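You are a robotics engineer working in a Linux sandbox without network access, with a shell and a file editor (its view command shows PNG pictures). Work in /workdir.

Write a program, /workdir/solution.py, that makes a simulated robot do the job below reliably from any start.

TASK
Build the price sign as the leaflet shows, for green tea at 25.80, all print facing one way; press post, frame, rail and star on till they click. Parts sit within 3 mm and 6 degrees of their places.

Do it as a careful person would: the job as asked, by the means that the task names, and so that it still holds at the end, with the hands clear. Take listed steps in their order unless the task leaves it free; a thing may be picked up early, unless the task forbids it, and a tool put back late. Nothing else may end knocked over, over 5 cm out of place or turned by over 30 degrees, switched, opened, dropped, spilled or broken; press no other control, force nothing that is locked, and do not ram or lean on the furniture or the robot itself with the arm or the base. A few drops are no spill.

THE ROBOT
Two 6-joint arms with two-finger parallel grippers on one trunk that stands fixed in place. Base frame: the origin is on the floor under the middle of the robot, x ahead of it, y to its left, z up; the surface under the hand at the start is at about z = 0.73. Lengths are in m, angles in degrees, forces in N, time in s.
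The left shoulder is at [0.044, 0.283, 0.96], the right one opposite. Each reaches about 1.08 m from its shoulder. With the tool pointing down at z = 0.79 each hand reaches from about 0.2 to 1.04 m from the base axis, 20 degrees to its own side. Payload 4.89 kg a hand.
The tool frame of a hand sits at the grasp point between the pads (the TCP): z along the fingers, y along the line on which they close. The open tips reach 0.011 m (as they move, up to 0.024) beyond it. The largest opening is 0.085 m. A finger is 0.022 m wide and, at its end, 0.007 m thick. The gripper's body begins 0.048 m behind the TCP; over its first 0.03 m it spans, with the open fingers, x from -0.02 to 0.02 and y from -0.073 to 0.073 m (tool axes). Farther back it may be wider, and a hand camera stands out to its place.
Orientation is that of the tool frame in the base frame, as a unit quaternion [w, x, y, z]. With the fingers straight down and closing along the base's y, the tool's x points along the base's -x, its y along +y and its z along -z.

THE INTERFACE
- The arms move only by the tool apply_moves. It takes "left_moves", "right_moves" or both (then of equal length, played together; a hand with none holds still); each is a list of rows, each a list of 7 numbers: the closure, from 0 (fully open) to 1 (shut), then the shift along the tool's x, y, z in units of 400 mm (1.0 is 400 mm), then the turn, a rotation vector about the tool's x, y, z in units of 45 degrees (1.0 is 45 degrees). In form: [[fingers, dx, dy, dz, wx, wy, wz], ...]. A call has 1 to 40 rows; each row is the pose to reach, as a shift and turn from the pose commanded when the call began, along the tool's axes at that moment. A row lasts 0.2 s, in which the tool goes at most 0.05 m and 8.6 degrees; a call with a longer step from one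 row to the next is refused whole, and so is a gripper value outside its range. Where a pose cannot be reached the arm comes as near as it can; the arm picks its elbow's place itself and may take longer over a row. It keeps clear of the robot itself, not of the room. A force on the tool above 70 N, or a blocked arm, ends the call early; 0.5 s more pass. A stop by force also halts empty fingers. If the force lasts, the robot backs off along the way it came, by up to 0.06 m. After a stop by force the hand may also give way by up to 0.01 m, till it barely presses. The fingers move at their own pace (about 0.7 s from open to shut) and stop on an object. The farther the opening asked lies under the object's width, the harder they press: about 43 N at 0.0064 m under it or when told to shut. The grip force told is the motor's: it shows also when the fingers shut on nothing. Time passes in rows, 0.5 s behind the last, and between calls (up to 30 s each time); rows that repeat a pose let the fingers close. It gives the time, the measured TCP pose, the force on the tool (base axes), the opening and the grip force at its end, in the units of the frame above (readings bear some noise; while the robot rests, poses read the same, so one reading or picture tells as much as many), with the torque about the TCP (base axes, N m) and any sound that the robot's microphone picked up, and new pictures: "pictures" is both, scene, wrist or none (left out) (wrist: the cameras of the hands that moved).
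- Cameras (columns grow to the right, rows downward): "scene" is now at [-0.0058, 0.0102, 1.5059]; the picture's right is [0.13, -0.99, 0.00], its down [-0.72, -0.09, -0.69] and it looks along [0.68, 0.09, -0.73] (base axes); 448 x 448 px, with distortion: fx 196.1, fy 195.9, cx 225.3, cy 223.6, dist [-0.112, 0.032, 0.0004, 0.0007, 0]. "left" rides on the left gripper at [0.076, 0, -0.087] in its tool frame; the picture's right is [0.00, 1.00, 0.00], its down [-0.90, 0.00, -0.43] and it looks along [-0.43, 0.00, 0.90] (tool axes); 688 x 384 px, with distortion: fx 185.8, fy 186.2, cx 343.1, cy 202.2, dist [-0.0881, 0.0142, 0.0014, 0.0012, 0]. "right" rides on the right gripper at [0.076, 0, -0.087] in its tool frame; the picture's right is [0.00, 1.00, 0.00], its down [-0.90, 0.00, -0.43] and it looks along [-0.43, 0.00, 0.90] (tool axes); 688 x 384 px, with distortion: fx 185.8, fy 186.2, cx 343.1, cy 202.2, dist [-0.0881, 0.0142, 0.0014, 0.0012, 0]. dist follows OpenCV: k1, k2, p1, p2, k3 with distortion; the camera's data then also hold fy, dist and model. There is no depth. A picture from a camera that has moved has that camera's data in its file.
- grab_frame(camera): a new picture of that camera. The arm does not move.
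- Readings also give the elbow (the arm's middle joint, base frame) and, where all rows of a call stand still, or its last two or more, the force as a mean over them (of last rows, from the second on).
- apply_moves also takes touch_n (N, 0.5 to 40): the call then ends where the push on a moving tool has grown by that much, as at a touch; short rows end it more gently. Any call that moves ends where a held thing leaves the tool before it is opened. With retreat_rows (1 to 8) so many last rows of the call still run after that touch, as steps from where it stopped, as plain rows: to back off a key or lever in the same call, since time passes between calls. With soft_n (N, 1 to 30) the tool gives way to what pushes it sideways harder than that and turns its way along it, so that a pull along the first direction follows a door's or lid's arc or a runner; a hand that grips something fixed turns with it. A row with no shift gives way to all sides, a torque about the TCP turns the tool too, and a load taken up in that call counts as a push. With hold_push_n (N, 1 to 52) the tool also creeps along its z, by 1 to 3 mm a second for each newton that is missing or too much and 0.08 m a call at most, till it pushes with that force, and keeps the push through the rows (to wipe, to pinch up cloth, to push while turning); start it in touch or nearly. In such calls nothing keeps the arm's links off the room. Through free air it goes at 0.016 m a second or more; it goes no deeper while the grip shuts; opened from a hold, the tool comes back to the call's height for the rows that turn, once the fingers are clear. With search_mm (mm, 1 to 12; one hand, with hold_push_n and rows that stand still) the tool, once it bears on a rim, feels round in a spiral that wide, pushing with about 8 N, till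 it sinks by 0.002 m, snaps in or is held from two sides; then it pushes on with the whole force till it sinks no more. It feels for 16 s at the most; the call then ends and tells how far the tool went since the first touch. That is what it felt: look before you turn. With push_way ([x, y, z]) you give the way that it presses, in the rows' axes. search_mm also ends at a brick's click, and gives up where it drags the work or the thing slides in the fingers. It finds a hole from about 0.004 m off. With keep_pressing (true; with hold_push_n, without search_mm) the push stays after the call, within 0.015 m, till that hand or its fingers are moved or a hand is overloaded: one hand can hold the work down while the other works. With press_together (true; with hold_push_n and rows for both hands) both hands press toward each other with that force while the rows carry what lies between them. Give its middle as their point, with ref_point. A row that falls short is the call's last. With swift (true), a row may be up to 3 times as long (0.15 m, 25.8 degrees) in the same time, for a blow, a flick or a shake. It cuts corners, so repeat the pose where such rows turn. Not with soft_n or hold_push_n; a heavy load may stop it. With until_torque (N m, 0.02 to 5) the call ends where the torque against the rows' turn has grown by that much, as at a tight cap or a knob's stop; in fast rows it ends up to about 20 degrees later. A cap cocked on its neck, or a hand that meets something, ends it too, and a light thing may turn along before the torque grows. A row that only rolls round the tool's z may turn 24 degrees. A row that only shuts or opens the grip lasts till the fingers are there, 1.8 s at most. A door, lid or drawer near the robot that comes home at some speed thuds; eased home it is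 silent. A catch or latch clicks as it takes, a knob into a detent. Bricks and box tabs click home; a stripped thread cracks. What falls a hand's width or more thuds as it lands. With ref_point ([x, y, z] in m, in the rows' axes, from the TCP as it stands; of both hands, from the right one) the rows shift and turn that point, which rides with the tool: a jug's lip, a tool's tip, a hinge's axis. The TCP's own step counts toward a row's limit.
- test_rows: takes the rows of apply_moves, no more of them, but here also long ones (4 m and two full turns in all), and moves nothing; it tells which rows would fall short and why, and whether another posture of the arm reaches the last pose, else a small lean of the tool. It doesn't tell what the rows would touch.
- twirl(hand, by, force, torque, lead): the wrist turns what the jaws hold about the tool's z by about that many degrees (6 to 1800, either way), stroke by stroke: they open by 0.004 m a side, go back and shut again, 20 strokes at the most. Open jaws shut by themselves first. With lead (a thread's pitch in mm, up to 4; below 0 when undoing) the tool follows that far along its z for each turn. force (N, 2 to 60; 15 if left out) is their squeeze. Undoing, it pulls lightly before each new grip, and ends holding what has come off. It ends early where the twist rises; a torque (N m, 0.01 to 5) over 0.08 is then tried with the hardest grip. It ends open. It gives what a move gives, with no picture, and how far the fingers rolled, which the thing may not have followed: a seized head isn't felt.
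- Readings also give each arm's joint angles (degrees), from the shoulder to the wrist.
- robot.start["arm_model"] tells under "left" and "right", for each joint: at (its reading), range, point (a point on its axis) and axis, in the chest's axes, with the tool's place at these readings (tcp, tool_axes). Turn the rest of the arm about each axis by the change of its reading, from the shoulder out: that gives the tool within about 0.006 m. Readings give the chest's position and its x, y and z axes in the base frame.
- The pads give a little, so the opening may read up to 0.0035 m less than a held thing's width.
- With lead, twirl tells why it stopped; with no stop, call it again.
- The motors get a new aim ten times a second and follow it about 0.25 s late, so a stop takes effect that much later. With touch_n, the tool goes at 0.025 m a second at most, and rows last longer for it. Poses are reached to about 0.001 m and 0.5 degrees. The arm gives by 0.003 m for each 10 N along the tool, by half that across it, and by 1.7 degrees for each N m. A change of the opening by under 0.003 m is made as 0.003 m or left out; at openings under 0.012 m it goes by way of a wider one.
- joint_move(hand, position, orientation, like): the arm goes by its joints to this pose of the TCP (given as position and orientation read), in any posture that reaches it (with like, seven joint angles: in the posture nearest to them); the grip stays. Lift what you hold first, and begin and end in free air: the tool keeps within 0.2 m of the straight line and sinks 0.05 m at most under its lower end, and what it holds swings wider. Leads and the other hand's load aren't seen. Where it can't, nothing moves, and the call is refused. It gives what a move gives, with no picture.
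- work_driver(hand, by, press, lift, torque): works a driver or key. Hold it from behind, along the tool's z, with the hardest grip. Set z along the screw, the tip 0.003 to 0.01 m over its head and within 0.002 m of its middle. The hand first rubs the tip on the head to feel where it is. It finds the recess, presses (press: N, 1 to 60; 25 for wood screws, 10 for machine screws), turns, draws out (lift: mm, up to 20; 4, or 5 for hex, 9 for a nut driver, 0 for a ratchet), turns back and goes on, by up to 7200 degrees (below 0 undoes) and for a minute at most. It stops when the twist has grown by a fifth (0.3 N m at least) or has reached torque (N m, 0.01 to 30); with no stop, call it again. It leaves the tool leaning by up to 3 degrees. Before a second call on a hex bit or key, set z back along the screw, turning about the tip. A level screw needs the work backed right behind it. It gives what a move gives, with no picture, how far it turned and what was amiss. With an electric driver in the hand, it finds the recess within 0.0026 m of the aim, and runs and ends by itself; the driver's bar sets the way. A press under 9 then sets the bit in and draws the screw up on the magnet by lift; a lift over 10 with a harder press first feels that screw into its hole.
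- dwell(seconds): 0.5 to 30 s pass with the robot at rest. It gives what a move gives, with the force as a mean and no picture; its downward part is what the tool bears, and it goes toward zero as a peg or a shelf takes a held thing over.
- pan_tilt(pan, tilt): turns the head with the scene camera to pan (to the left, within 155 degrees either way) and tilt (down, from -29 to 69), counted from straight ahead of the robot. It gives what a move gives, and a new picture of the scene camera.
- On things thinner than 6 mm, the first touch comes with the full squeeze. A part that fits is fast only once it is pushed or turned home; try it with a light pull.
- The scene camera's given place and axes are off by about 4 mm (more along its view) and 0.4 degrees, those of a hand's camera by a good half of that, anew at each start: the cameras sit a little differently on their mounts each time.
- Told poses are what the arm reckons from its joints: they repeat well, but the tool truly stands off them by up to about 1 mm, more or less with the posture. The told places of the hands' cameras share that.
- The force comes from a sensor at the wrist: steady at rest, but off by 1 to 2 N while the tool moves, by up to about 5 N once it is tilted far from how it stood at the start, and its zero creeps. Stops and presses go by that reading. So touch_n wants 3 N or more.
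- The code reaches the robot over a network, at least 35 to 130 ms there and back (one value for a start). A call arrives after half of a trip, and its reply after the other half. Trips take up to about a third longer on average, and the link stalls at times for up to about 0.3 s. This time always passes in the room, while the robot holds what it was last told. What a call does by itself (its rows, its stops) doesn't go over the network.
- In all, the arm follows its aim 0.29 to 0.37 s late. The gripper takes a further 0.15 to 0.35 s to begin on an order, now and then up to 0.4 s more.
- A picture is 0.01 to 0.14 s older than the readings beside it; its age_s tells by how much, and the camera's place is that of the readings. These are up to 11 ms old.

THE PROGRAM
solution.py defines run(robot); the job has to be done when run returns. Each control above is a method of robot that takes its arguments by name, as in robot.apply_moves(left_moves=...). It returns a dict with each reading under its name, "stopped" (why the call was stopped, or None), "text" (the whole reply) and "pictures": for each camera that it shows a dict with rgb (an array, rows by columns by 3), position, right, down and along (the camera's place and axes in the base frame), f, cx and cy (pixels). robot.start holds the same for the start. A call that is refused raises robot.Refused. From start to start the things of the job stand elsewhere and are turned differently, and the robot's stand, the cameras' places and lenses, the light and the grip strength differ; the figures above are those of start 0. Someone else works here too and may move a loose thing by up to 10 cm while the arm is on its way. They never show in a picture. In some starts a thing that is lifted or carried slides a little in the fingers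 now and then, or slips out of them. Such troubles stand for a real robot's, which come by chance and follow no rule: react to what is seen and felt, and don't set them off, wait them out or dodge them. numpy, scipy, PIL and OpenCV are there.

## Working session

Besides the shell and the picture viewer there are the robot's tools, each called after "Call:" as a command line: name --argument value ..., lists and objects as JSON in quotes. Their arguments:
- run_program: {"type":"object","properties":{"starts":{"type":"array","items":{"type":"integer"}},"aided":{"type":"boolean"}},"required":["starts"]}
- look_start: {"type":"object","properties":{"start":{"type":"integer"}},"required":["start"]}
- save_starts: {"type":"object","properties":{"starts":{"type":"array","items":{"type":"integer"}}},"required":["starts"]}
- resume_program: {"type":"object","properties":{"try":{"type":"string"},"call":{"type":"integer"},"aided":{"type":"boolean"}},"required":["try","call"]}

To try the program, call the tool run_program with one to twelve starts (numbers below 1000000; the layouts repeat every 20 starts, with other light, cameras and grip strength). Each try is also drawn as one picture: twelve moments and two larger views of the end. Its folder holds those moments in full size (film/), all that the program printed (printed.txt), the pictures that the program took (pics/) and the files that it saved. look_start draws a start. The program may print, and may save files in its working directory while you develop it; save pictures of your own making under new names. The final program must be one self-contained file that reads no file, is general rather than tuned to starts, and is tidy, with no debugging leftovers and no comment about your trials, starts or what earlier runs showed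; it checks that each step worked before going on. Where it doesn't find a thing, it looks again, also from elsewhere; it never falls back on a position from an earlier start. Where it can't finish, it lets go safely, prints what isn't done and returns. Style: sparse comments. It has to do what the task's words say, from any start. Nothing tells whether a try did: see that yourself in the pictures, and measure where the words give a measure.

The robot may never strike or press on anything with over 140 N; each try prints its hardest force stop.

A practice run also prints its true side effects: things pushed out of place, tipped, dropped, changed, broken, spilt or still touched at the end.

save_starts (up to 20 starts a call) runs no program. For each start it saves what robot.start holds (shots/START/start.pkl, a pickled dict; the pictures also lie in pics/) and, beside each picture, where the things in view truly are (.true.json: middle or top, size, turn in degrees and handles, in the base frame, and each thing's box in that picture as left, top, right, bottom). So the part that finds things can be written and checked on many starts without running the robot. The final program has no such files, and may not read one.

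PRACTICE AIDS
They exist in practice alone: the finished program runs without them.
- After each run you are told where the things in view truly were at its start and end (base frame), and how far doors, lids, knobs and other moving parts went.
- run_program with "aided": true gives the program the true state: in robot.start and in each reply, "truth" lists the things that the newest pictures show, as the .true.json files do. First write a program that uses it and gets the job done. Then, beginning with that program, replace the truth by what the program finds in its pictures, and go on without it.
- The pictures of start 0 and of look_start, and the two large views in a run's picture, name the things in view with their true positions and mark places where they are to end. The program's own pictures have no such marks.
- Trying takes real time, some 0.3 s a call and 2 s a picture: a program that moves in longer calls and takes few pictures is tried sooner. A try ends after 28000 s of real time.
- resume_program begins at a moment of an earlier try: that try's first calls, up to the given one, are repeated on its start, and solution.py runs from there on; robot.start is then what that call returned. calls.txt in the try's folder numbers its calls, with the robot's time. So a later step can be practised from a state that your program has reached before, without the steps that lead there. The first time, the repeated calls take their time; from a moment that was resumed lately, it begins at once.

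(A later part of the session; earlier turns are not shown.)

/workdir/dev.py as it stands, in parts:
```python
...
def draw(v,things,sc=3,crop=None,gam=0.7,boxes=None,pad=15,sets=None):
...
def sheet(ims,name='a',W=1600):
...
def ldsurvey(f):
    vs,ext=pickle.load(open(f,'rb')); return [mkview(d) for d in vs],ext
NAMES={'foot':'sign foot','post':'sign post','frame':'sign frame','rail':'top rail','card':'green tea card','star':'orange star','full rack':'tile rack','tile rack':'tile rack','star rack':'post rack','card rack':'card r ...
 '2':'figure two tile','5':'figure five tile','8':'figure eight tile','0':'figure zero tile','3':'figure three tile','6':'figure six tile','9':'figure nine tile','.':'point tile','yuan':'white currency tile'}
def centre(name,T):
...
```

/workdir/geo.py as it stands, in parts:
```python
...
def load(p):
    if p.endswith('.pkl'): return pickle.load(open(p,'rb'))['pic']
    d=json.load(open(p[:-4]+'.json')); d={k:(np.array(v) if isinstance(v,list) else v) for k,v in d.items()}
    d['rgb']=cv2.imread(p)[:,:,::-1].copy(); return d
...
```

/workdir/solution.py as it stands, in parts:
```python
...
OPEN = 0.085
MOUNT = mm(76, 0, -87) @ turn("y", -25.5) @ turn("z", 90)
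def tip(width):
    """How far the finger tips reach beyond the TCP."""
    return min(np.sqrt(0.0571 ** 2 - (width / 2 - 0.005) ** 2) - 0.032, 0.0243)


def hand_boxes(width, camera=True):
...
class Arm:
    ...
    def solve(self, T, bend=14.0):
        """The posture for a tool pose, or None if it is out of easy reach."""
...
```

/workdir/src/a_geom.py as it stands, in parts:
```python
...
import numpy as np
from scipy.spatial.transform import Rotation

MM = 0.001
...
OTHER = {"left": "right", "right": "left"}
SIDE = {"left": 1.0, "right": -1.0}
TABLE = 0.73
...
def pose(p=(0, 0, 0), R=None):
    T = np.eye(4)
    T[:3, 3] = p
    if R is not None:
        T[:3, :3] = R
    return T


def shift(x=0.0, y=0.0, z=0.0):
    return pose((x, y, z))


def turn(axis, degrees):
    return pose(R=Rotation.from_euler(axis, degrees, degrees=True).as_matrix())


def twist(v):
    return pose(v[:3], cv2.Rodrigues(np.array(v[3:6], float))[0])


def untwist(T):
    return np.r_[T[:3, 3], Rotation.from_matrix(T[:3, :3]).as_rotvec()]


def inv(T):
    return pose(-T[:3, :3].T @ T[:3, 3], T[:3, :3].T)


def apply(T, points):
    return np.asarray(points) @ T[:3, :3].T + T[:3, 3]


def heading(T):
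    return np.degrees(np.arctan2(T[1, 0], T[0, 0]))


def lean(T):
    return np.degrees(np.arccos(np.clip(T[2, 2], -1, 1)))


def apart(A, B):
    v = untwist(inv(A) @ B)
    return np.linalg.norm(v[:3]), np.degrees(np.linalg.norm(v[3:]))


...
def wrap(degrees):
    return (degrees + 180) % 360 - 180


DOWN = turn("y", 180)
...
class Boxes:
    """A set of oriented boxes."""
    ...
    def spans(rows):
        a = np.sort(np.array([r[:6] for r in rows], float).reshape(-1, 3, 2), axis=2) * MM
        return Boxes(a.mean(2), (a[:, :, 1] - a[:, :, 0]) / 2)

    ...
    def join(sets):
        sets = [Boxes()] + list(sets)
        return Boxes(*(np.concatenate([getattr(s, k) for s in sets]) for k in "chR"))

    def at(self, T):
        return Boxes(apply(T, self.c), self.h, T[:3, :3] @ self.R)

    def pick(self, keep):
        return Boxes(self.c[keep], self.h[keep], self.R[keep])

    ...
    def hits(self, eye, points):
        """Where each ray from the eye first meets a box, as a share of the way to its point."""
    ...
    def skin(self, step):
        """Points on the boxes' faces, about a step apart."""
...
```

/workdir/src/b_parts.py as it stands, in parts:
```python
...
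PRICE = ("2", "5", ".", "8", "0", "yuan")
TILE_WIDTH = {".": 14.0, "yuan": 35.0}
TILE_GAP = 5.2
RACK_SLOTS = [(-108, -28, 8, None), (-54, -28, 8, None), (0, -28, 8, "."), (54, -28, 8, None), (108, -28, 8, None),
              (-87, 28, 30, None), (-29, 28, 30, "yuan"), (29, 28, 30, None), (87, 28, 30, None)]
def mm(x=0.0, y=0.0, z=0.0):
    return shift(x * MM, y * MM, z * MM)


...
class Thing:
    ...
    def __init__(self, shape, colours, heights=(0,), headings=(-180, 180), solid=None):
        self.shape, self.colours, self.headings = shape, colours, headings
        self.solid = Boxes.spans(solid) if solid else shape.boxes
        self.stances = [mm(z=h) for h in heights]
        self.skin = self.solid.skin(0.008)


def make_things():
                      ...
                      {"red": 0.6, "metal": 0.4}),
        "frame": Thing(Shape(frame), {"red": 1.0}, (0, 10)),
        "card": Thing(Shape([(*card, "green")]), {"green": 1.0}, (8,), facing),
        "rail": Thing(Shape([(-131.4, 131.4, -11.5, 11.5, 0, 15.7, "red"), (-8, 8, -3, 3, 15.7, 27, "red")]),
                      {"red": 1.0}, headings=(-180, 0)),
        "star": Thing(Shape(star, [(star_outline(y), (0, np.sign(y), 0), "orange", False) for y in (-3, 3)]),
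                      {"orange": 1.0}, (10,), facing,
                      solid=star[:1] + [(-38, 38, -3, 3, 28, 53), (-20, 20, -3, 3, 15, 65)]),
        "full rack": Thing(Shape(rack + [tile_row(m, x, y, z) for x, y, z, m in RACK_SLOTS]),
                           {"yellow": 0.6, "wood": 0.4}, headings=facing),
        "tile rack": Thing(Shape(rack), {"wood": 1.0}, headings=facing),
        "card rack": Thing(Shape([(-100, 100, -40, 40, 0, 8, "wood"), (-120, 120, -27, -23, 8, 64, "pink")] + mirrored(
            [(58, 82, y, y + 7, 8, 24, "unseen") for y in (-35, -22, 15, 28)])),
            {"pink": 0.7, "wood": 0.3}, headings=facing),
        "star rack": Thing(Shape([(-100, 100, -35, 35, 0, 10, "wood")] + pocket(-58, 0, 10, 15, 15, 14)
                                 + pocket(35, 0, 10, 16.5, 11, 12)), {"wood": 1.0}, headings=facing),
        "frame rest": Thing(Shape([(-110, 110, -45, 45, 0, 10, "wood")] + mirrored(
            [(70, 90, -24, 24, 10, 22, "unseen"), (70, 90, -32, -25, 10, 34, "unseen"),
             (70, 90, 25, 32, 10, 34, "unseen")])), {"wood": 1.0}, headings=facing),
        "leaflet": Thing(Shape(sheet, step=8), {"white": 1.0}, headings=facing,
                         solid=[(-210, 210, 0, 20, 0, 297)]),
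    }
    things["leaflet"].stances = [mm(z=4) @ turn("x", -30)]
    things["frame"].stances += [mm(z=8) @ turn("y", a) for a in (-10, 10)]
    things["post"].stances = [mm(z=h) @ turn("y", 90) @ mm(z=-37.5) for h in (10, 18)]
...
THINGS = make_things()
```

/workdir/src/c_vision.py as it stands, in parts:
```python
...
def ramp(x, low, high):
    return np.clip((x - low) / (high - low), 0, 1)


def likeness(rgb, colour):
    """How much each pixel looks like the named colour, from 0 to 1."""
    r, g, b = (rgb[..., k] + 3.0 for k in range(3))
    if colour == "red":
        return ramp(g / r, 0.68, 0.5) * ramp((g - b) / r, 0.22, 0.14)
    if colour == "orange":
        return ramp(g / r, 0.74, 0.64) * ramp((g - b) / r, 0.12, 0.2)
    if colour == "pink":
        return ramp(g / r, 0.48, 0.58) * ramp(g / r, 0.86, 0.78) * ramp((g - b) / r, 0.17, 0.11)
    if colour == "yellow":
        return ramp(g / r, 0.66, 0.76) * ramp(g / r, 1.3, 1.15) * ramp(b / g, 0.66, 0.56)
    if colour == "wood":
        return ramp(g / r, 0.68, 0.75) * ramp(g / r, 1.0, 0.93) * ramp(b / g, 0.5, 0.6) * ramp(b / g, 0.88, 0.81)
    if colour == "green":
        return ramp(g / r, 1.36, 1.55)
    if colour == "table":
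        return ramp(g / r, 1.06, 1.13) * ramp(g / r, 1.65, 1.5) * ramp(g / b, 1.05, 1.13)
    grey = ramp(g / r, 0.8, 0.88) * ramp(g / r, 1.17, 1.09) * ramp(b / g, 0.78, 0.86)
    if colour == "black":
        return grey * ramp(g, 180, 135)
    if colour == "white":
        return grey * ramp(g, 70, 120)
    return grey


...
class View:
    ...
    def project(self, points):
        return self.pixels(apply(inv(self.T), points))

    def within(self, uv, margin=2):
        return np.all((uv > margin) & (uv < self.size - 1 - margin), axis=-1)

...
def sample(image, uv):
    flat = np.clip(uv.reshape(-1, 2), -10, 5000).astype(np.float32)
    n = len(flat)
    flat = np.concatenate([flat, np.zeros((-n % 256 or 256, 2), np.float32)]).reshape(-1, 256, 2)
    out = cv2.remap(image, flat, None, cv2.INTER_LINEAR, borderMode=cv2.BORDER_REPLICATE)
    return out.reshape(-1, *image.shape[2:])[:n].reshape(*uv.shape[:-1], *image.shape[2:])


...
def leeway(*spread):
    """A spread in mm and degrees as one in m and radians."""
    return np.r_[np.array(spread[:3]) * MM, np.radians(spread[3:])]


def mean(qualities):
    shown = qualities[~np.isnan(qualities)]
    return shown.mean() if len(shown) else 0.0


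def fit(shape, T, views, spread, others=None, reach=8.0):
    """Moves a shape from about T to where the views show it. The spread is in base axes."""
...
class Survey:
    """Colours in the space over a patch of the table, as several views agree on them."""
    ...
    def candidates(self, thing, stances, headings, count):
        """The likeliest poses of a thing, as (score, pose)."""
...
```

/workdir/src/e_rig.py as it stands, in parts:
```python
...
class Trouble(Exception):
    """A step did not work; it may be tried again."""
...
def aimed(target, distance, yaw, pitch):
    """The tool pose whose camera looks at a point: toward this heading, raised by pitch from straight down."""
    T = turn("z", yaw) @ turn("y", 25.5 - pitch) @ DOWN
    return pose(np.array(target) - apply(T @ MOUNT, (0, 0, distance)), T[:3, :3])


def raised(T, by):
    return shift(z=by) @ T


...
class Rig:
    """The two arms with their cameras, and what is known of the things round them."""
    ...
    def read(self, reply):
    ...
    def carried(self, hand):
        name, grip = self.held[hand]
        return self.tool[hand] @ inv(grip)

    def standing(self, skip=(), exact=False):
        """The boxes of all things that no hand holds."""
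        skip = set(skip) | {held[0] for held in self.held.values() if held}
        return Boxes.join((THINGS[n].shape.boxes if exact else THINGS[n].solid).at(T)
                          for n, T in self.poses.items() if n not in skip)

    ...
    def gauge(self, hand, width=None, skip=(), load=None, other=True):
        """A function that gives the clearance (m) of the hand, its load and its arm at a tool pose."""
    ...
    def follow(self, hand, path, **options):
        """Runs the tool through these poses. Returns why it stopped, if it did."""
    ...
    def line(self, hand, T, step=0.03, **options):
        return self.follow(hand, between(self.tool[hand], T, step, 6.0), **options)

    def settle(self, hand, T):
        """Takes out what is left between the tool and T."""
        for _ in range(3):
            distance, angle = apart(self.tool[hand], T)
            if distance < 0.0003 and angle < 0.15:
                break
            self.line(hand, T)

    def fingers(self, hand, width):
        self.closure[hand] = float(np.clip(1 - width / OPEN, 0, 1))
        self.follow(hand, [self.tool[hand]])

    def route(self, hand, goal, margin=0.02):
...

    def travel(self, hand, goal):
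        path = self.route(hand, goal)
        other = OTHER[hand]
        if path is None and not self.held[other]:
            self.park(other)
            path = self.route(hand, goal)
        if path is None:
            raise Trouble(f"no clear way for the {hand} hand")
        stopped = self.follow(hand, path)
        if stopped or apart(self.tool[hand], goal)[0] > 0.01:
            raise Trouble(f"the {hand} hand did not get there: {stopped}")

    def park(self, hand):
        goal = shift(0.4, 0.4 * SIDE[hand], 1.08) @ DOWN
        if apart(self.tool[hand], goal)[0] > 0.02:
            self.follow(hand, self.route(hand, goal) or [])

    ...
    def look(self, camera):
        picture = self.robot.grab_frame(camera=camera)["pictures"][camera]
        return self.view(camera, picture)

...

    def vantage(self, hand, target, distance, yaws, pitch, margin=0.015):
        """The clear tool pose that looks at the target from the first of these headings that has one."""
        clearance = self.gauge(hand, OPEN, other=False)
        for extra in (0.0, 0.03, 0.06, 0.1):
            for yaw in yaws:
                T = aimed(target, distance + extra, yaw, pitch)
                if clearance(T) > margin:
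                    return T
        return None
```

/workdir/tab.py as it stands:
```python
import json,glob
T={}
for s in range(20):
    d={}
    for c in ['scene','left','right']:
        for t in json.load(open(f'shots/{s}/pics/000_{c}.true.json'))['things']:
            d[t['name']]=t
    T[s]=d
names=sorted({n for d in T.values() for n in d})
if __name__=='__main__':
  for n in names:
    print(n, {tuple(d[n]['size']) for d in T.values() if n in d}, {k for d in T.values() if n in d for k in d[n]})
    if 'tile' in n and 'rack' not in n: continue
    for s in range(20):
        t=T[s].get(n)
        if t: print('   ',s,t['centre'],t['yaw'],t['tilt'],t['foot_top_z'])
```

View /workdir/v/a.png

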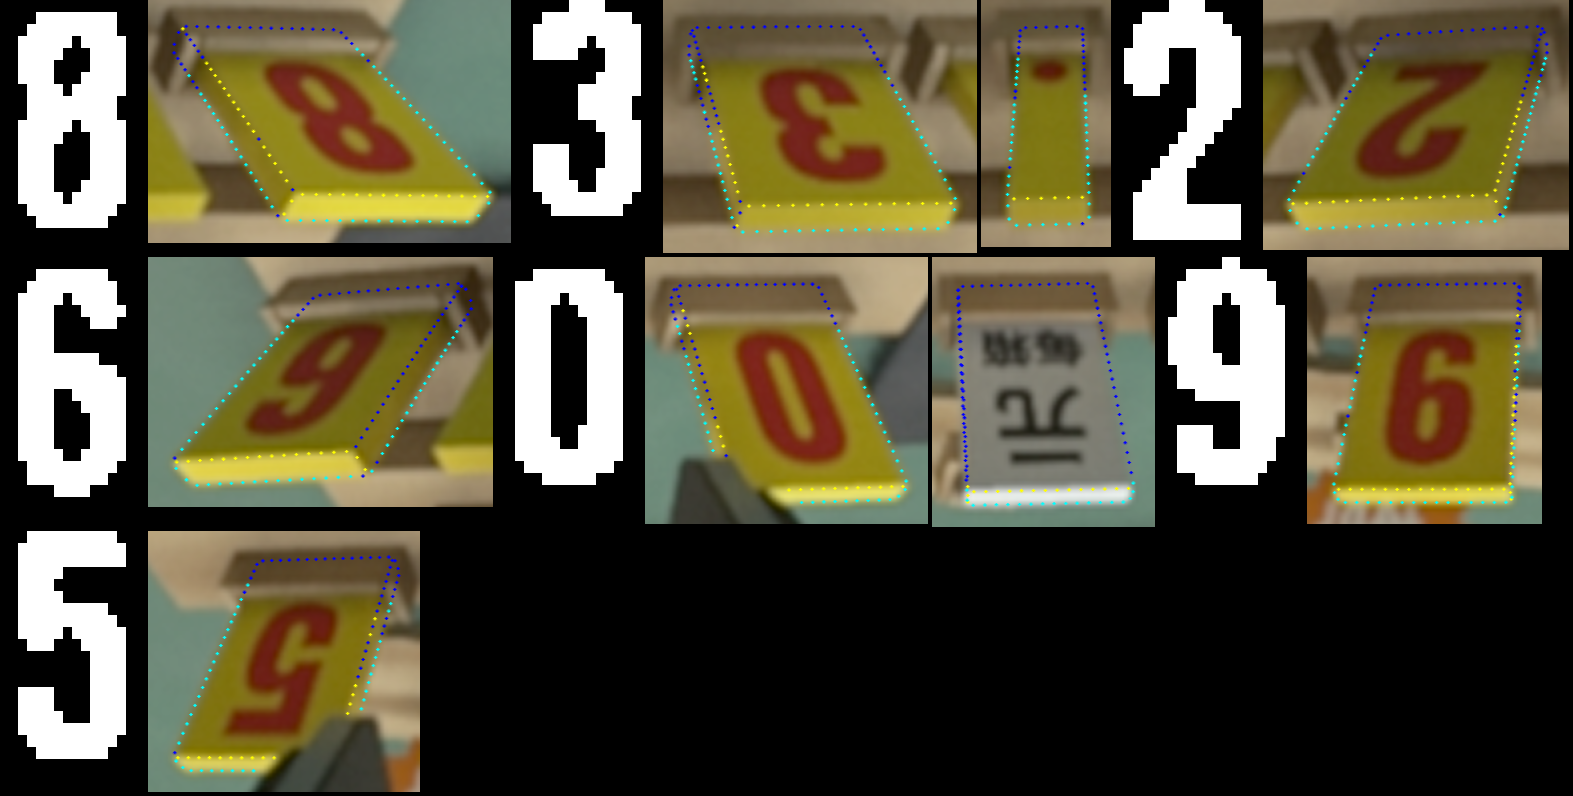

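```bash
cd /workdir && sed -i 's/return grey \* ramp(g, 70, 120)/return grey * ramp(g, 35, 60)/' src/c_vision.py && cat > src/f_bench.py <<'E'


# ---------------------------------------------------------------- finding the things

GLYPHS = {"0": "00000ff03ff83efc3c7c3c3c3c3c3c3c3c3c3c3c3c3c3c3c3c3c3c3c3c7c3e7c3ffc1ff807e00000",
          "2": "03c01ff03ff83ffc7c7c7c7c7c7c387c007c00f800f001e003c007800f001f003f003ffc3ffc3ffc",
          "3": "03c01ff83ffc3f7c3e3c003c007c01fc01f801f8007c003c3c3c3c3c3c7c3e7c1ff80ff000000000",
          "5": "1ff83ffc3ffc3e003c003e003ff03ff83efc1c7c003c003c003c3c3c3c3c3e3c3ffc1ff80ff00000",
          "6": "00000ff01ff83ef83c7c3c383c003c003fe03ff83ffc3cfc3c7c3c3c3c3c3c3c3e7c1ff81ff003c0",
          "8": "00000ff81ff83f7c3e3c3c3c3c7c1efc1ff81ff83f7c3e3c3c3c3c3c3c3c3c7c3efc1ff80ff00000",
          "9": "01801ff03ff83ef83c7c7c7c7c7c7c7c7e7c3ffc3ffc0ffc007c007c3c7c3c783ff83ff00fe00000"}
SEEN = 0.3


def digit_scores(view, T):
    """How well the front of a tile at T matches each digit."""
    x, z = np.meshgrid((np.arange(48) - 23.5) * 0.75, 34.5 - (np.arange(50) - 24.5))
    rgb = sample(view.rgb, view.project(apply(T, np.stack([x, np.full_like(x, -3), z], -1) * MM))) + 3
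    ink = ramp(rgb[..., 1] / rgb[..., 0], 0.85, 0.2).astype(np.float32)
    scores = []
    for code in GLYPHS.values():
        bits = np.unpackbits(np.frombuffer(bytes.fromhex(code), np.uint8)).reshape(20, 16)
        glyph = cv2.GaussianBlur(np.kron(bits, np.ones((2, 2))).astype(np.float32), (0, 0), 1.0)
        scores.append(cv2.matchTemplate(ink, glyph, cv2.TM_CCOEFF_NORMED).max())
    return np.array(scores)


def arrow_contrast(views, T, others):
    """How much brighter the place of the foot's arrow is than the plate opposite."""
    points = apply(T, np.array([(0, -42, 8.6), (0, 42, 8.6)]) * MM)
    total = 0.0
    for v in views:
        uv = v.project(points)
        if v.within(uv).all() and (Boxes.join([others, v.hidden]).hits(v.T[:3, 3], points) > 1).all():
            total -= np.diff(sample(v.rgb, uv).mean(1))[0]
    return total


class Bench(Rig):
    """Finds the things on the table and keeps track of them."""

    def measure_table(self):
        x, y = np.arange(0.1, 1.3, 0.005), np.arange(-0.9, 1.0, 0.005)
        points = np.stack(np.meshgrid(x, y, [TABLE], indexing="ij"), -1)[:, :, 0]
        scene = self.look("scene")
        top = likeness(sample(scene.rgb, scene.project(points)), "table") > 0.5
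        top = cv2.morphologyEx(top.astype(np.uint8), cv2.MORPH_OPEN, np.ones((5, 5)))
        rows, columns = np.flatnonzero(top.sum(1) > 50), np.flatnonzero(top.sum(0) > 30)
        if not len(rows) or not len(columns):
            raise Trouble("the table is not in view")
        self.area = np.array([x[rows[[0, -1]]], y[columns[[0, -1]]]])
        near, far, right, left = self.area.ravel() / MM
        self.room = Boxes.spans([(near - 10, far, right, left, 600, TABLE / MM), (far + 10, far + 300, -900, 900, 0, 2000),
                                 (0, far, left + 10, left + 300, 0, 2000), (near, far, right - 90, right - 400, 0, 1100)])

    def overview(self, again=0):
        """Pictures of the whole table from both hands."""
        near, middle = self.area[0, 0], self.area[1].mean()
        views = []
        for hand in HANDS:
            s = SIDE[hand]
            for x, y, z, yaw, pitch in ((0.13, 0.22, 1.06, 0, 42), (0.33, 0.3, 1.14, 0, 18), (0.4, 0.22, 1.14, -80, 15)):
                for back in np.arange(0, 0.2, 0.02):
                    eye = (near + x - back, middle + s * (y - 0.08 * again), z)
                    T = aimed(eye, 0, s * (yaw + 25 * again), pitch)
                    if self.arms[hand].solve(T) is not None:
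                        views += self.glance(hand, T)
                        break
            self.park(hand)
        return views

    def glance(self, hand, T):
        """A list of the one picture taken from T; empty if the hand cannot get there."""
        if T is None:
            return []
        try:
            self.travel(hand, T)
        except Trouble:
            return []
        return [self.look(hand)]

    def search(self, name, views, area=None):
        """Looks for a thing in these pictures and notes its pose."""
        thing = THINGS[name]
        area = self.area if area is None else area
        known = self.standing([name])
        found = []
        for score, T in Survey(views, area, known).candidates(thing, thing.stances, thing.headings, 4):
            T, quality = fit(thing.shape, T, views, leeway(8, 8, 3, 2, 2, 5), known)
            found.append((score + mean(quality), T))
        score, T = max(found, key=lambda f: f[0])
        if name == "foot" and arrow_contrast(views, T, Boxes.join([known, thing.solid.pick([1]).at(T)])) < 0:
            T = T @ turn("z", 180)
        if score > thing.least:
            self.poses[name] = T
        return score > thing.least

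    def survey(self):
        for hand in HANDS:
            self.park(hand)
        self.measure_table()
        missing = ["leaflet", "frame", "full rack", "card rack", "rail", "foot", "card", "star", "star rack", "post",
                   "frame rest"]
        views = []
        for again in range(3):
            views += self.overview(again)
            missing = [name for name in missing if not self.search(name, views)]
            if not missing:
                break
        return missing

    def middle(self, name):
        return apply(self.poses[name], THINGS[name].skin.mean(0))

    def refit(self, name, views, spread=leeway(5, 5, 3, 2, 2, 4)):
        """Sharpens a thing's pose; False if a picture does not show it where it was."""
        T, quality = fit(THINGS[name].shape, self.poses[name], views, spread, self.standing([name], True), 10.0)
        if mean(quality) < SEEN or np.any(quality < 0.6 * SEEN):
            return False
        self.poses[name] = T
        return True

    def calibrate(self, hand):
        """Finds how the camera sits on its hand, from pictures of the foot taken all round."""
        s, centre = SIDE[hand], self.middle("foot")
        views = []
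        for yaws, pitch in (((-90, -70), 55), ((-150, -130), 30), ((0, -20), 45), ((80, 60, 40), 25)):
            views += self.glance(hand, self.vantage(hand, centre, 0.2, s * np.array(yaws), pitch))
        foot, shape = self.poses["foot"], THINGS["foot"].shape
        items = [(v, shape, lambda x, v=v: inv(v.tool @ MOUNT @ twist(x[6:])) @ foot @ twist(x[:6])) for v in views]
        x, quality = adjust(items, np.r_[leeway(5, 5, 1, 0.2, 0.2, 3), leeway(2, 2, 3, 0.3, 0.3, 0.3)],
                            self.standing(["foot"], True), 12.0)
        if len(views) < 3 or not np.all(quality > SEEN):
            return False
        self.mount[hand], self.poses["foot"] = MOUNT @ twist(x[6:]), foot @ twist(x[:6])
        return True

    def read_tiles(self, hand):
        """Tells the tiles in their rack apart by their print."""
        rack = self.poses["full rack"]
        yaw = heading(rack) + 90
        views = []
        for x in (-70, 70):
            target = apply(rack @ mm(x, 30, 80), (0, 0, 0))
            views += self.glance(hand, self.vantage(hand, target, 0.2, (yaw, yaw + 15, yaw - 15), 50))
        if not views or not self.refit("full rack", views):
            return False
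        rack = self.poses["full rack"]
        places = [rack @ mm(x, y, z) for x, y, z, mark in RACK_SLOTS if mark is None]
        scores = np.array([np.max([digit_scores(v, T) for v in views], axis=0) for T in places])
        slots, digits = linear_sum_assignment(-scores)
        if scores[slots, digits].min() < 0.6:
            return False
        self.poses["tile rack"] = self.poses.pop("full rack")
        self.poses.update({list(GLYPHS)[d]: places[s] for s, d in zip(slots, digits)})
        self.poses.update({mark: rack @ mm(x, y, z) for x, y, z, mark in RACK_SLOTS if mark})
        return True
E
cat > src/g_job.py <<'E'


# ---------------------------------------------------------------- the job

class Grip:
    """A way to hold a part: the tool's pose in the part's frame, and the width between the pads."""

    def __init__(self, tips, width, tilt=0, flip=0, cost=0.0, axes=np.eye(4)):
        self.width = width * MM
        self.T = mm(*tips) @ axes @ turn("y", tilt) @ DOWN @ turn("z", 180 * flip) @ shift(z=-tip(self.width))
        self.cost = cost


def make_grips():
    def family(tips, width, tilts=(0, 12, -12, 24, -24), cost=0.0, **more):
        x, y, z = tips
        return [Grip((x, y, z + 11 * abs(np.sin(np.radians(t)))), width, t, flip, cost + abs(t) / 20, **more)
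                for t in tilts for flip in (0, 1)]

    grips = {"foot": family((0, 0, 12), 30.7) + family((0, 0, 12), 30.7, axes=turn("z", 90)),
             "post": [Grip((8 - 11 * np.cos(np.radians(t)), 0, 52), 20, -t, flip, abs(t - 45) / 20 + 0.3 * (1 - flip))
                      for t in (45, 35, 55, 65) for flip in (0, 1)],
             "frame": family((0, 14, 68), 15.2),
             "card": family((0, 0, 38), 4),
             "rail": family((0, 0, 2.5), 23),
             "star": family((0, 0, 36), 6)}
    for mark in PRICE:
        grips[mark] = [g for x in (0, 8, -8) if mark != "." or x == 0
                       for g in family((x, 0, 40), 6, (0, 10, -10), abs(x) / 20)]
    return grips


class Step:
    """Where a part goes on its parent, how deep it goes in, and whether it clicks."""

    def __init__(self, name, parent, place, depth, clicks=False, turns=(0,)):
        self.name, self.parent, self.depth, self.clicks = name, parent, depth * MM, clicks
        self.places = [place @ turn("z", a) for a in turns]


def make_steps():
    widths = np.array([TILE_WIDTH.get(mark, 38.0) for mark in PRICE]) + TILE_GAP
    xs = np.cumsum(widths) - widths / 2 - widths.sum() / 2
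    tiles = [Step(mark, "frame", mm(x, -16, 22), 20.5) for mark, x in zip(PRICE, xs)]
    return [Step("post", "foot", mm(z=8), 25, True, (0, 90, 180, 270)),
            Step("frame", "post", mm(z=61), 14.5, True),
            *sorted(tiles, key=lambda step: step.name != "."),
            Step("card", "frame", mm(0, 14, 87), 59),
            Step("rail", "frame", mm(0, 14, 134), 12, True, (0, 180)),
            Step("star", "rail", mm(z=15.7), 11.5, True)]


GRIPS, STEPS = make_grips(), make_steps()
BACK_OFF = 0.05


class Job(Bench):

    def __init__(self, robot):
        super().__init__(robot)
        self.built = ["foot"]

    # ---- planning

    def opening(self, hand, name, grip, T):
        """The opening with which the hand can close in on a part at T, or None."""
        goal = T @ grip.T
        if self.arms[hand].solve(goal) is None or self.gauge(hand, grip.width, [name], other=False)(goal) < 0.0005:
            return None
        for spare in (0.02, 0.011):
            width = grip.width + spare
            if THINGS[name].solid.distance(apply(grip.T, hand_boxes(width).skin(0.006))).min() < 0.003:
                continue
            clearance = self.gauge(hand, width, [name], other=False)
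            if all(clearance(goal @ shift(z=-d)) > 0.001 + d / 12 for d in (0.0, 0.015, 0.03, BACK_OFF)):
                return width
        return None

    def fits_in(self, hand, name, grip, T, rise):
        """Whether the hand can lower a part to T from this far above and let go of it."""
        clearance = self.gauge(hand, grip.width + 0.008, [name], other=False)
        goal = T @ grip.T
        return (all(clearance(raised(goal, d)) > 0.001 for d in np.linspace(0, rise, 4))
                and clearance(goal @ shift(z=-BACK_OFF)) > 0.001)

    def strain(self, hand, T):
        q = self.arms[hand].solve(T)
        if q is None:
            return np.inf
        return -SIDE[hand] * T[1, 3] * 2 + 0.15 * abs(q[5]) + 0.4 * abs(q[4] - np.pi / 2) + max(0.7 - q[2], 0)

    def plan(self, name, targets, rise):
        """The easiest hand, grip and target for taking a part straight to its place."""
        T = self.poses[name]
        options = [(g.cost + self.strain(h, T @ g.T) + self.strain(h, P @ g.T), h, g, k)
                   for h in HANDS for g in GRIPS[name] for k, P in enumerate(targets)]
        for cost, hand, grip, k in sorted(options, key=lambda o: o[0]):
            if (np.isfinite(cost) and self.arms[hand].solve(raised(T @ grip.T, 0.04)) is not None
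                    and self.fits_in(hand, name, grip, targets[k], rise) and self.opening(hand, name, grip, T)):
                return hand, grip, k
        return None

    # ---- taking

    def close_up(self, name, hand):
        """Looks at a part from near by, from its front if it can."""
        centre = self.middle(name)
        outward = np.degrees(np.arctan2(centre[1] - 0.4 * SIDE[hand], centre[0]))
        facing = outward + wrap(2 * (heading(self.poses[name]) + 90 - outward)) / 2
        yaws = sorted(facing + np.arange(-60, 61, 20), key=lambda a: abs(a - facing) + 0.7 * abs(a - outward))
        distance = 0.17 + 0.5 * np.ptp(THINGS[name].skin, axis=0).max() / 2
        views = self.glance(hand, self.vantage(hand, centre, distance, yaws, 38))
        if not self.refit(name, views):
            raise Trouble(f"the {name} is not where it was")
        return views

    def take(self, name, hand, grip, views):
        width = self.opening(hand, name, grip, self.poses[name])
        self.fingers(hand, width)
        self.travel(hand, self.poses[name] @ grip.T @ shift(z=-BACK_OFF))
        if not self.refit(name, views + [self.look(hand)], leeway(2, 2, 2, 1.5, 1.5, 2)):
            raise Trouble(f"the {name} is not where it was")
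        goal = self.poses[name] @ grip.T
        self.line(hand, goal @ shift(z=-BACK_OFF + 0.01))
        self.line(hand, goal, 0.005, touch_n=6)
        if apart(self.tool[hand], goal)[0] < 0.003:
            self.fingers(hand, 0.0)
            if -0.004 < self.width[hand] - grip.width < 0.003:
                self.held[hand] = (name, inv(self.poses[name]) @ self.tool[hand])
                self.line(hand, raised(self.tool[hand], 0.035), 0.01)
                return
            self.fingers(hand, width)
        self.line(hand, goal @ shift(z=-BACK_OFF))
        raise Trouble(f"the grip on the {name} missed")

    def let_go(self, hand):
        name = self.held[hand][0]
        self.poses[name] = self.carried(hand)
        self.held[hand] = None
        self.fingers(hand, self.width[hand] + 0.009)
        self.line(hand, self.tool[hand] @ shift(z=-BACK_OFF), 0.015)

    # ---- the foot

    def site(self):
        """A free place for the sign, where both hands reach it and see its two faces."""
        others = self.standing(["foot"])
        room = Boxes.spans([(-130, 130, -75, 75, 20, 100)]).skin(0.02)
        places = [shift(x, y, TABLE) @ turn("z", 180) for x in np.arange(max(self.area[0, 0] + 0.13, 0.38), 0.6, 0.01)
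                  for y in np.arange(-0.1, 0.16, 0.01)]
        return max(places, key=lambda T: min(others.distance(apply(T, room)).min(), 0.07)
                   - 0.1 * abs(T[1, 3] - 0.02) - 0.1 * abs(T[0, 3] - 0.45))

    def set_foot(self):
        site = self.site()
        hand, grip, _ = self.plan("foot", [site], 0.04)
        self.take("foot", hand, grip, self.close_up("foot", hand))
        self.travel(hand, raised(site @ self.held[hand][1], 0.03))
        self.line(hand, raised(self.tool[hand], -0.022), 0.01)
        self.line(hand, raised(self.tool[hand], -0.016), 0.003, touch_n=8)
        self.let_go(hand)
        self.poses["foot"] = shift(*self.poses["foot"][:2, 3], TABLE) @ turn("z", heading(self.poses["foot"]))

    # ---- fitting a part

    def witness(self, hand, name, centre):
        """Puts the free hand where its camera sees the sign from its own side."""
        s = SIDE[hand]
        self.fingers(hand, OPEN)
        across = wrap(2 * (heading(self.poses["foot"]) + 90 + 90 * s)) / 2 - 90 * s
        yaws = across + s * np.array([0, 20, -20, 40, 60])
        for pitch in (60, 45):
            if self.glance(hand, self.vantage(hand, centre, 0.25, yaws, pitch, other=True), False):
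                return
        raise Trouble(f"no view of the {name}")

    def align(self, step, hand):
        """Measures the held part and its parent together, with both hands' cameras."""
        own, other = self.look(hand), self.look(OTHER[hand])
        parent, tool, grip = self.poses[step.parent], self.tool[hand], self.held[hand][1]
        pivot = pose(self.middle(step.parent))
        pads = shift(z=tip(self.width[hand]) - 0.008)
        moved = lambda x: pivot @ twist(x[:6]) @ inv(pivot)
        slid = lambda x: pads @ twist(x[6:12]) @ inv(pads) @ inv(grip)
        cameras = ((own, lambda x: inv(own.T)), (other, lambda x: inv(other.T @ twist(x[12:]))))
        items = []
        for view, camera in cameras:
            items += [(view, THINGS[step.parent].shape, lambda x, c=camera: c(x) @ moved(x) @ parent),
                      (view, THINGS[step.name].shape, lambda x, c=camera: c(x) @ tool @ slid(x))]
        spread = np.r_[leeway(3, 3, 2, 1, 1, 2), leeway(4, 1, 4, 1, 4, 1), leeway(1, 1, 1, 0.15, 0.15, 0.15)]
        x, quality = adjust(items, spread, self.standing([step.parent], True), 10.0)
        for name in self.built:
            self.poses[name] = moved(x) @ self.poses[name]
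        self.held[hand] = (step.name, inv(slid(x)))
        return quality

    def insert(self, step, hand, place):
        goal = lambda: self.poses[step.parent] @ place @ self.held[hand][1]
        self.travel(hand, raised(goal(), step.depth + 0.02))
        self.witness(OTHER[hand], step.name, apply(self.carried(hand), THINGS[step.name].skin.mean(0)) - [0, 0, 0.01])
        self.align(step, hand)
        for _ in range(3):
            self.settle(hand, raised(goal(), step.depth + 0.005))
            self.align(step, hand)
            distance, angle = apart(self.carried(hand), raised(self.poses[step.parent] @ place, step.depth + 0.005))
            if distance < 0.0008 and angle < 0.7:
                break
        self.settle(hand, raised(goal(), step.depth + 0.004))
        self.line(hand, raised(goal(), -0.004), 0.004, touch_n=6)
        self.note("touch", step, hand, goal())
        if step.clicks:
            self.follow(hand, [self.tool[hand]] * 10, hold_push_n=50, push_way=(-self.tool[hand][2, :3]).tolist())
            self.note("pushed", step, hand, goal())
        self.let_go(hand)
        if step.name == "post":
            self.poses["post"] = self.poses["post"] @ inv(place) @ step.places[0]
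        self.built.append(step.name)

    def mount_part(self, step):
        targets = [self.poses[step.parent] @ place for place in step.places]
        hand, grip, k = self.plan(step.name, targets, step.depth + 0.02)
        self.fingers(hand, OPEN)
        views = self.close_up(step.name, hand)
        self.take(step.name, hand, grip, views)
        self.insert(step, hand, step.places[k])
E
python3 - <<'E'
p='/workdir/src/a_geom.py'; s=open(p).read()
s=s.replace('from scipy.spatial.transform','from scipy.optimize import linear_sum_assignment\nfrom scipy.spatial.transform')
open(p,'w').write(s)
p='/workdir/src/b_parts.py'; s=open(p).read()
s=s.replace('''        self.skin = self.solid.skin(0.008)
''','''        self.skin = self.solid.skin(0.008)
        self.least = 0.45
''')
open(p,'w').write(s)
p='/workdir/src/e_rig.py'; s=open(p).read()
s=s.replace('''def vantage(self, hand, target, distance, yaws, pitch, margin=0.015):''','''def vantage(self, hand, target, distance, yaws, pitch, other=False):''')
s=s.replace('''self.gauge(hand, OPEN, other=False)
        for extra''','''self.gauge(hand, OPEN, other=other)
        for extra''')
s=s.replace('if clearance(T) > margin:\n                    return T','if clearance(T) > 0.015:\n                    return T')
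s=s.replace('''        self.closure[hand] = float(np.clip(1 - width / OPEN, 0, 1))
        self.follow(hand, [self.tool[hand]])
''','''        closure = float(np.clip(1 - width / OPEN, 0, 1))
        if closure != self.closure[hand]:
            self.closure[hand] = closure
            self.follow(hand, [self.tool[hand]])
''')
s=s.replace('''    def travel(self, hand, goal):
        path =''','''    def travel(self, hand, goal):
        if np.all(np.array(apart(self.tool[hand], goal)) < (0.001, 0.5)):
            return
        path =''')
open(p,'w').write(s)
p='/workdir/src/f_bench.py'; s=open(p).read()
s=s.replace('''    def glance(self, hand, T):
        """A list of the one picture taken from T; empty if the hand cannot get there."""
        if T is None:
            return []
        try:
            self.travel(hand, T)
        except Trouble:
            return []
        return [self.look(hand)]
''','''    def reaches(self, hand, T):
        try:
            if T is not None:
                self.travel(hand, T)
        except Trouble:
            return False
        return T is not None

    def glance(self, hand, T):
        """A list of the one picture taken from T; empty if the hand cannot get there."""
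        return [self.look(hand)] if self.reaches(hand, T) else []
''')
open(p,'w').write(s)
p='/workdir/src/g_job.py'; s=open(p).read()
s=s.replace('self.glance(hand, self.vantage(hand, centre, 0.25, yaws, pitch, other=True), False)','self.reaches(hand, self.vantage(hand, centre, 0.25, yaws, pitch, other=True))')
open(p,'w').write(s)
E
cat > dbg.py <<'E'


# ================= development only =================
import pickle as _pk, time as _tm, base64 as _b64, zlib as _zl, traceback as _tb
np.set_printoptions(precision=2, suppress=True, linewidth=200)
_D = dict(n=0, calls=0, job=None, t0=_tm.time(), truth={})
_NAMES={'foot':'sign foot','post':'sign post','frame':'sign frame','rail':'top rail','card':'green tea card','star':'orange star','full rack':'tile rack','tile rack':'tile rack','star rack':'post rack','card rack':'card rack','frame rest':'frame rest',
 '2':'figure two tile','5':'figure five tile','8':'figure eight tile','0':'figure zero tile','3':'figure three tile','6':'figure six tile','9':'figure nine tile','.':'point tile','yuan':'white currency tile'}
def LOG(*a):
    with open('log.txt', 'a') as f: print('[%d]' % _D['calls'], *a, file=f)
def _six(T): return untwist(T) * np.r_[[1e3] * 3, [57.3] * 3]
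def _state(j): return {k: v for k, v in vars(j).items() if k not in ('robot', 'arms', 'reply', 'heard', 'room')} | {'room': vars(j.room)}
def _plain(o):
    if isinstance(o, View): return ('View', getattr(o, 'n', -1))
    return o
class _Robot:
    def __init__(s, r): s.r, s.start, s.Refused = r, r.start, r.Refused
    def __getattr__(s, k):
        def call(**kw):
            _D['calls'] += 1
            out = getattr(s.r, k)(**kw)
            for t in out.get('truth') or []:
                if isinstance(t, dict): _D['truth'][t['name']] = t
            extra = {a: b for a, b in out.items() if 'sound' in a or 'hear' in a}
            if out.get('stopped') or any(extra.values()) or 'short' in out['text'] or 'hold_push_n' in kw:
                LOG('   reply', {a: b for a, b in kw.items() if 'moves' not in a}, out['text'].split('time:')[0][:400].replace('\n', ' | '), extra)
            _D['last'] = out
            return out
        return call
def _wrap(cls, name, after=None, before=None):
    old = getattr(cls, name)
    def new(self, *a, **k):
        if before: before(self, *a, **k)
        try: r = old(self, *a, **k)
        except Trouble as e:
            LOG('TROUBLE in', name, e); raise
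        if after: after(self, r, *a, **k)
        return r
    setattr(cls, name, new)
def _view(self, v, camera, picture):
    v.n = _D['n']; _D['n'] += 1
    d = dict(vars(v), hidden=vars(v.hidden), rgb=None, raw=cv2.imencode('.png', picture['rgb'])[1], gains=np.median(self.tints[camera], axis=0) if self.tints[camera] else 1.0,
             poses=dict(self.poses), held=dict(self.held), tools=dict(self.tool), call=_D['calls'])
    with open('views.pkl', 'ab') as f: _pk.dump(d, f)
_wrap(Rig, 'view', _view)
_adjust = adjust
def adjust(items, spread, others=None, reach=8.0):
    x, q = _adjust(items, spread, others, reach)
    names = [next((n for n, t in THINGS.items() if t.shape is s), '?') for _, s, _ in items]
    if not _D.get('quiet'):
        LOG('  fit', ' '.join('%s@%d:%.2f' % (n, v.n, k) for n, (v, _, _), k in zip(names, items, q)), *(np.round(c * np.r_[[1e3] * 3, [57.3] * 3], 1) for c in x.reshape(-1, 6)))
    with open('fits.pkl', 'ab') as f: _pk.dump([(v.n, n, g(0 * x), g(x)) for n, (v, _, g) in zip(names, items)], f)
    _D['q'] = q
    return x, q
def _where(j, name):
    if name not in j.poses: return 'none'
    T = j.poses[name]; b = THINGS[name].solid; c = apply(T, ((b.c - b.h).min(0) + (b.c + b.h).max(0)) / 2)
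    t = _D['truth'].get(_NAMES.get(name))
    return '%s yaw %.1f lean %.1f' % (np.round(c * 1e3, 1), heading(T), lean(T)) + (' truth %s %s' % (t['centre'], t['yaw']) if t else '')
_wrap(Bench, 'search', lambda s, r, name, *a, **k: (_D.update(quiet=0), LOG('search', name, r, getattr(s, 'scores', ''), _where(s, name))), lambda s, *a, **k: _D.update(quiet=1))
_wrap(Bench, 'refit', lambda s, r, name, *a, **k: LOG('refit', name, r, _where(s, name)))
_wrap(Bench, 'calibrate', lambda s, r, h: LOG('calibrate', h, r, _where(s, 'foot')))
_wrap(Bench, 'read_tiles', lambda s, r, h: LOG('read', r, [(m, np.round(s.poses[m][:2, 3], 2)) for m in PRICE if m in s.poses]))
_wrap(Job, 'plan', lambda s, r, name, *a, **k: LOG('plan', name, r and (r[0], 'cost %.2f' % r[1].cost, r[1].T[:3, 3] * 1e3, r[1].T[:3, 0], r[2])))
_wrap(Job, 'take', lambda s, r, name, hand, *a, **k: LOG('took', name, 'width %.1f' % (s.width[hand] * 1e3), s.force[hand]))
_wrap(Rig, 'travel')
def _save(j, tag):
    LOG('=====', tag, 'robot t', j.reply.get('time'), 'real %.0f' % (_tm.time() - _D['t0']))
    _pk.dump((_D['calls'], _D['n'], _state(j)), open('state_%s.pkl' % tag, 'wb'))
_wrap(Job, 'mount_part', None, lambda s, step: _save(s, step.name))
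def _note(self, what, step, hand, goal):
    LOG(what, step.name, 'off goal', (self.tool[hand][:3, 3] - goal[:3, 3]) * 1e3, 'force', self.force[hand], 'width %.1f' % (self.width[hand] * 1e3), self.reply['stopped'])
Job.note = _note
def _restore(j):
    if not RESUME: return False
    _D['calls'], _D['n'], st = _pk.loads(_zl.decompress(_b64.b64decode(RESUME)))
    room = st.pop('room'); vars(j).update(st); vars(j.room).update(room); j.read(j.robot.start)
    return True
_init = Rig.__init__
def _newinit(self, robot):
    _init(self, _Robot(robot)); _D['job'] = self; _restore(self)
Rig.__init__ = _newinit
_run = run
def run(robot):
    try: _run(robot)
    except Exception:
        LOG(_tb.format_exc()); print(_tb.format_exc()[-600:])
    _save(_D['job'], 'end')
E
cat > src/z_main.py <<'E'


def run(robot):
    job = Job(robot)
    if not job.poses:
        print(job.survey())
        job.set_foot()
        for hand in HANDS:
            job.calibrate(hand)
            job.park(hand)
        job.read_tiles("right")
    for step in STEPS:
        if step.name not in job.built:
            job.mount_part(step)
    for hand in HANDS:
        job.park(hand)
E
cat > build.sh <<'E'
#!/bin/bash
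# build.sh final | build.sh [state.pkl]
cd /workdir
cat src/[a-z]_*.py > solution.py
[ "$1" = final ] && exit
python3 - "$1" >> solution.py <<'P'
import sys,zlib,base64,pickle
f=sys.argv[1]
print('\nRESUME=%r'%(base64.b64encode(zlib.compress(open(f,'rb').read())).decode() if f else ''))
if f: print('call',pickle.load(open(f,'rb'))[0],file=sys.stderr)
P
cat dbg.py >> solution.py
E
chmod +x build.sh; ./build.sh && python3 -c "import solution" && cat > t3.py <<'E'
exec(open('dev.py').read())
from tab import T as TR
class R:
    start=pickle.load(open('shots/9/start.pkl','rb'))
j=Job(R)
views,(near,far,right,left)=ldsurvey(f'runs/009_start9/survey.pkl')
j.area=np.array([[near,far],[right,left]]); j.room=Boxes.spans([(near/MM,far/MM,right/MM,left/MM,600,730)])
for n in ["leaflet", "frame", "full rack", "card rack", "rail", "foot", "card", "star", "star rack", "post","frame rest"]: print(n,j.search(n,views),heading(j.poses[n]))
rack=j.poses['tile rack']=j.poses.pop('full rack')
for (x,y,z,m),name in zip(RACK_SLOTS,['8','3','.','2','6','0','yuan','9','5']): j.poses[name]=rack@mm(x,y,z); print(name,digit_scores(views[3],j.poses[name]).round(2))
t=time.time(); site=j.site(); print(site[:3,3],time.time()-t)
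r=j.plan('foot',[site],0.04); print(r,time.time()-t); j.poses['foot']=site
for st in STEPS:
    t=time.time(); tg=[j.poses[st.parent]@p for p in st.places]; r=j.plan(st.name,tg,st.depth+0.02); print(st.name,r and (r[0],r[1].cost,r[1].T[:3,3],(tg[r[2]]@r[1].T)[:3,0],r[2]),'%.1f'%(time.time()-t)); j.poses[st.name]=tg[0]
E
python3 t3.py
```

```text
Traceback (most recent call last):
  File "/workdir/t3.py", line 8, in <module>
    for n in ["leaflet", "frame", "full rack", "card rack", "rail", "foot", "card", "star", "star rack", "post","frame rest"]: print(n,j.search(n,views),heading(j.poses[n]))
                                                                                                                                                                 ~~~~~~~^^^
KeyError: 'leaflet'
```

```bash
cd /workdir && cat > t4.py <<'E'
exec(open('dev.py').read())
ims=[]
for s in (1,9):
    views,(near,far,right,left)=ldsurvey(f'runs/009_start{s}/survey.pkl')
    th=THINGS['leaflet']
    for sc,T in Survey(views,((near,far),(right,left))).candidates(th,th.stances,th.headings,4):
        T2,q=fit(th.shape,T,views,leeway(8,8,3,2,2,5),reach=8); print(sc,T[:3,3],heading(T),T2[:3,3],heading(T2),lean(T2),q)
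    sc,T=Survey(views,((near,far),(right,left))).candidates(th,th.stances,th.headings,4)[0]
    ims+=[draw(v,[(th.shape,T)],sc=1,crop=(80,150,600,384)) for v in views]
sheet(ims)
E
python3 t4.py
```

```text
0.41847941279411316 [0.257 0.632 0.734] -99.0 [0.2574 0.6318 0.734 ] -98.97356968186664 30.054047510943448 [0.0006 0.0024 0.0001    nan    nan 0.    ]
0.41381141543388367 [0.257 0.672 0.734] -106.99999999999999 [0.2569 0.6717 0.734 ] -106.69695602363306 30.02403298440172 [0.0002 0.     0.0005    nan    nan 0.    ]
0.37991347908973694 [0.301 0.58  0.734] -66.99999999999999 [0.3059 0.5737 0.7338] -64.71313000986733 29.89049719214943 [0.0086 0.0109 0.     0.     0.     0.0001]
0.37858060002326965 [0.273 0.588 0.734] -79.0 [0.2734 0.5866 0.7341] -79.0729146696225 29.97397228412218 [0.0024 0.     0.        nan 0.     0.    ]
0.42468005418777466 [0.266 0.626 0.734] -106.99999999999999 [0.266 0.626 0.734] -107.00125107643804 29.994216907917174 [ 0.  0.  0. nan nan  0.]
0.38996586203575134 [0.258 0.586 0.734] -103.0 [0.2581 0.5858 0.734 ] -102.90121922629682 30.009322167021168 [ 0.  0.  0. nan nan  0.]
0.3856940269470215 [0.294 0.634 0.734] -123.00000000000001 [0.2942 0.6339 0.734 ] -123.00322689598819 29.988116176424565 [0.0002 0.     0.0001    nan    nan 0.    ]
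0.36501947045326233 [0.306 0.534 0.734] -66.99999999999999 [0.3069 0.5339 0.7344] -69.11098024420335 30.38433582981373 [0.0157 0.0116 0.     0.     0.     0.    ]
```

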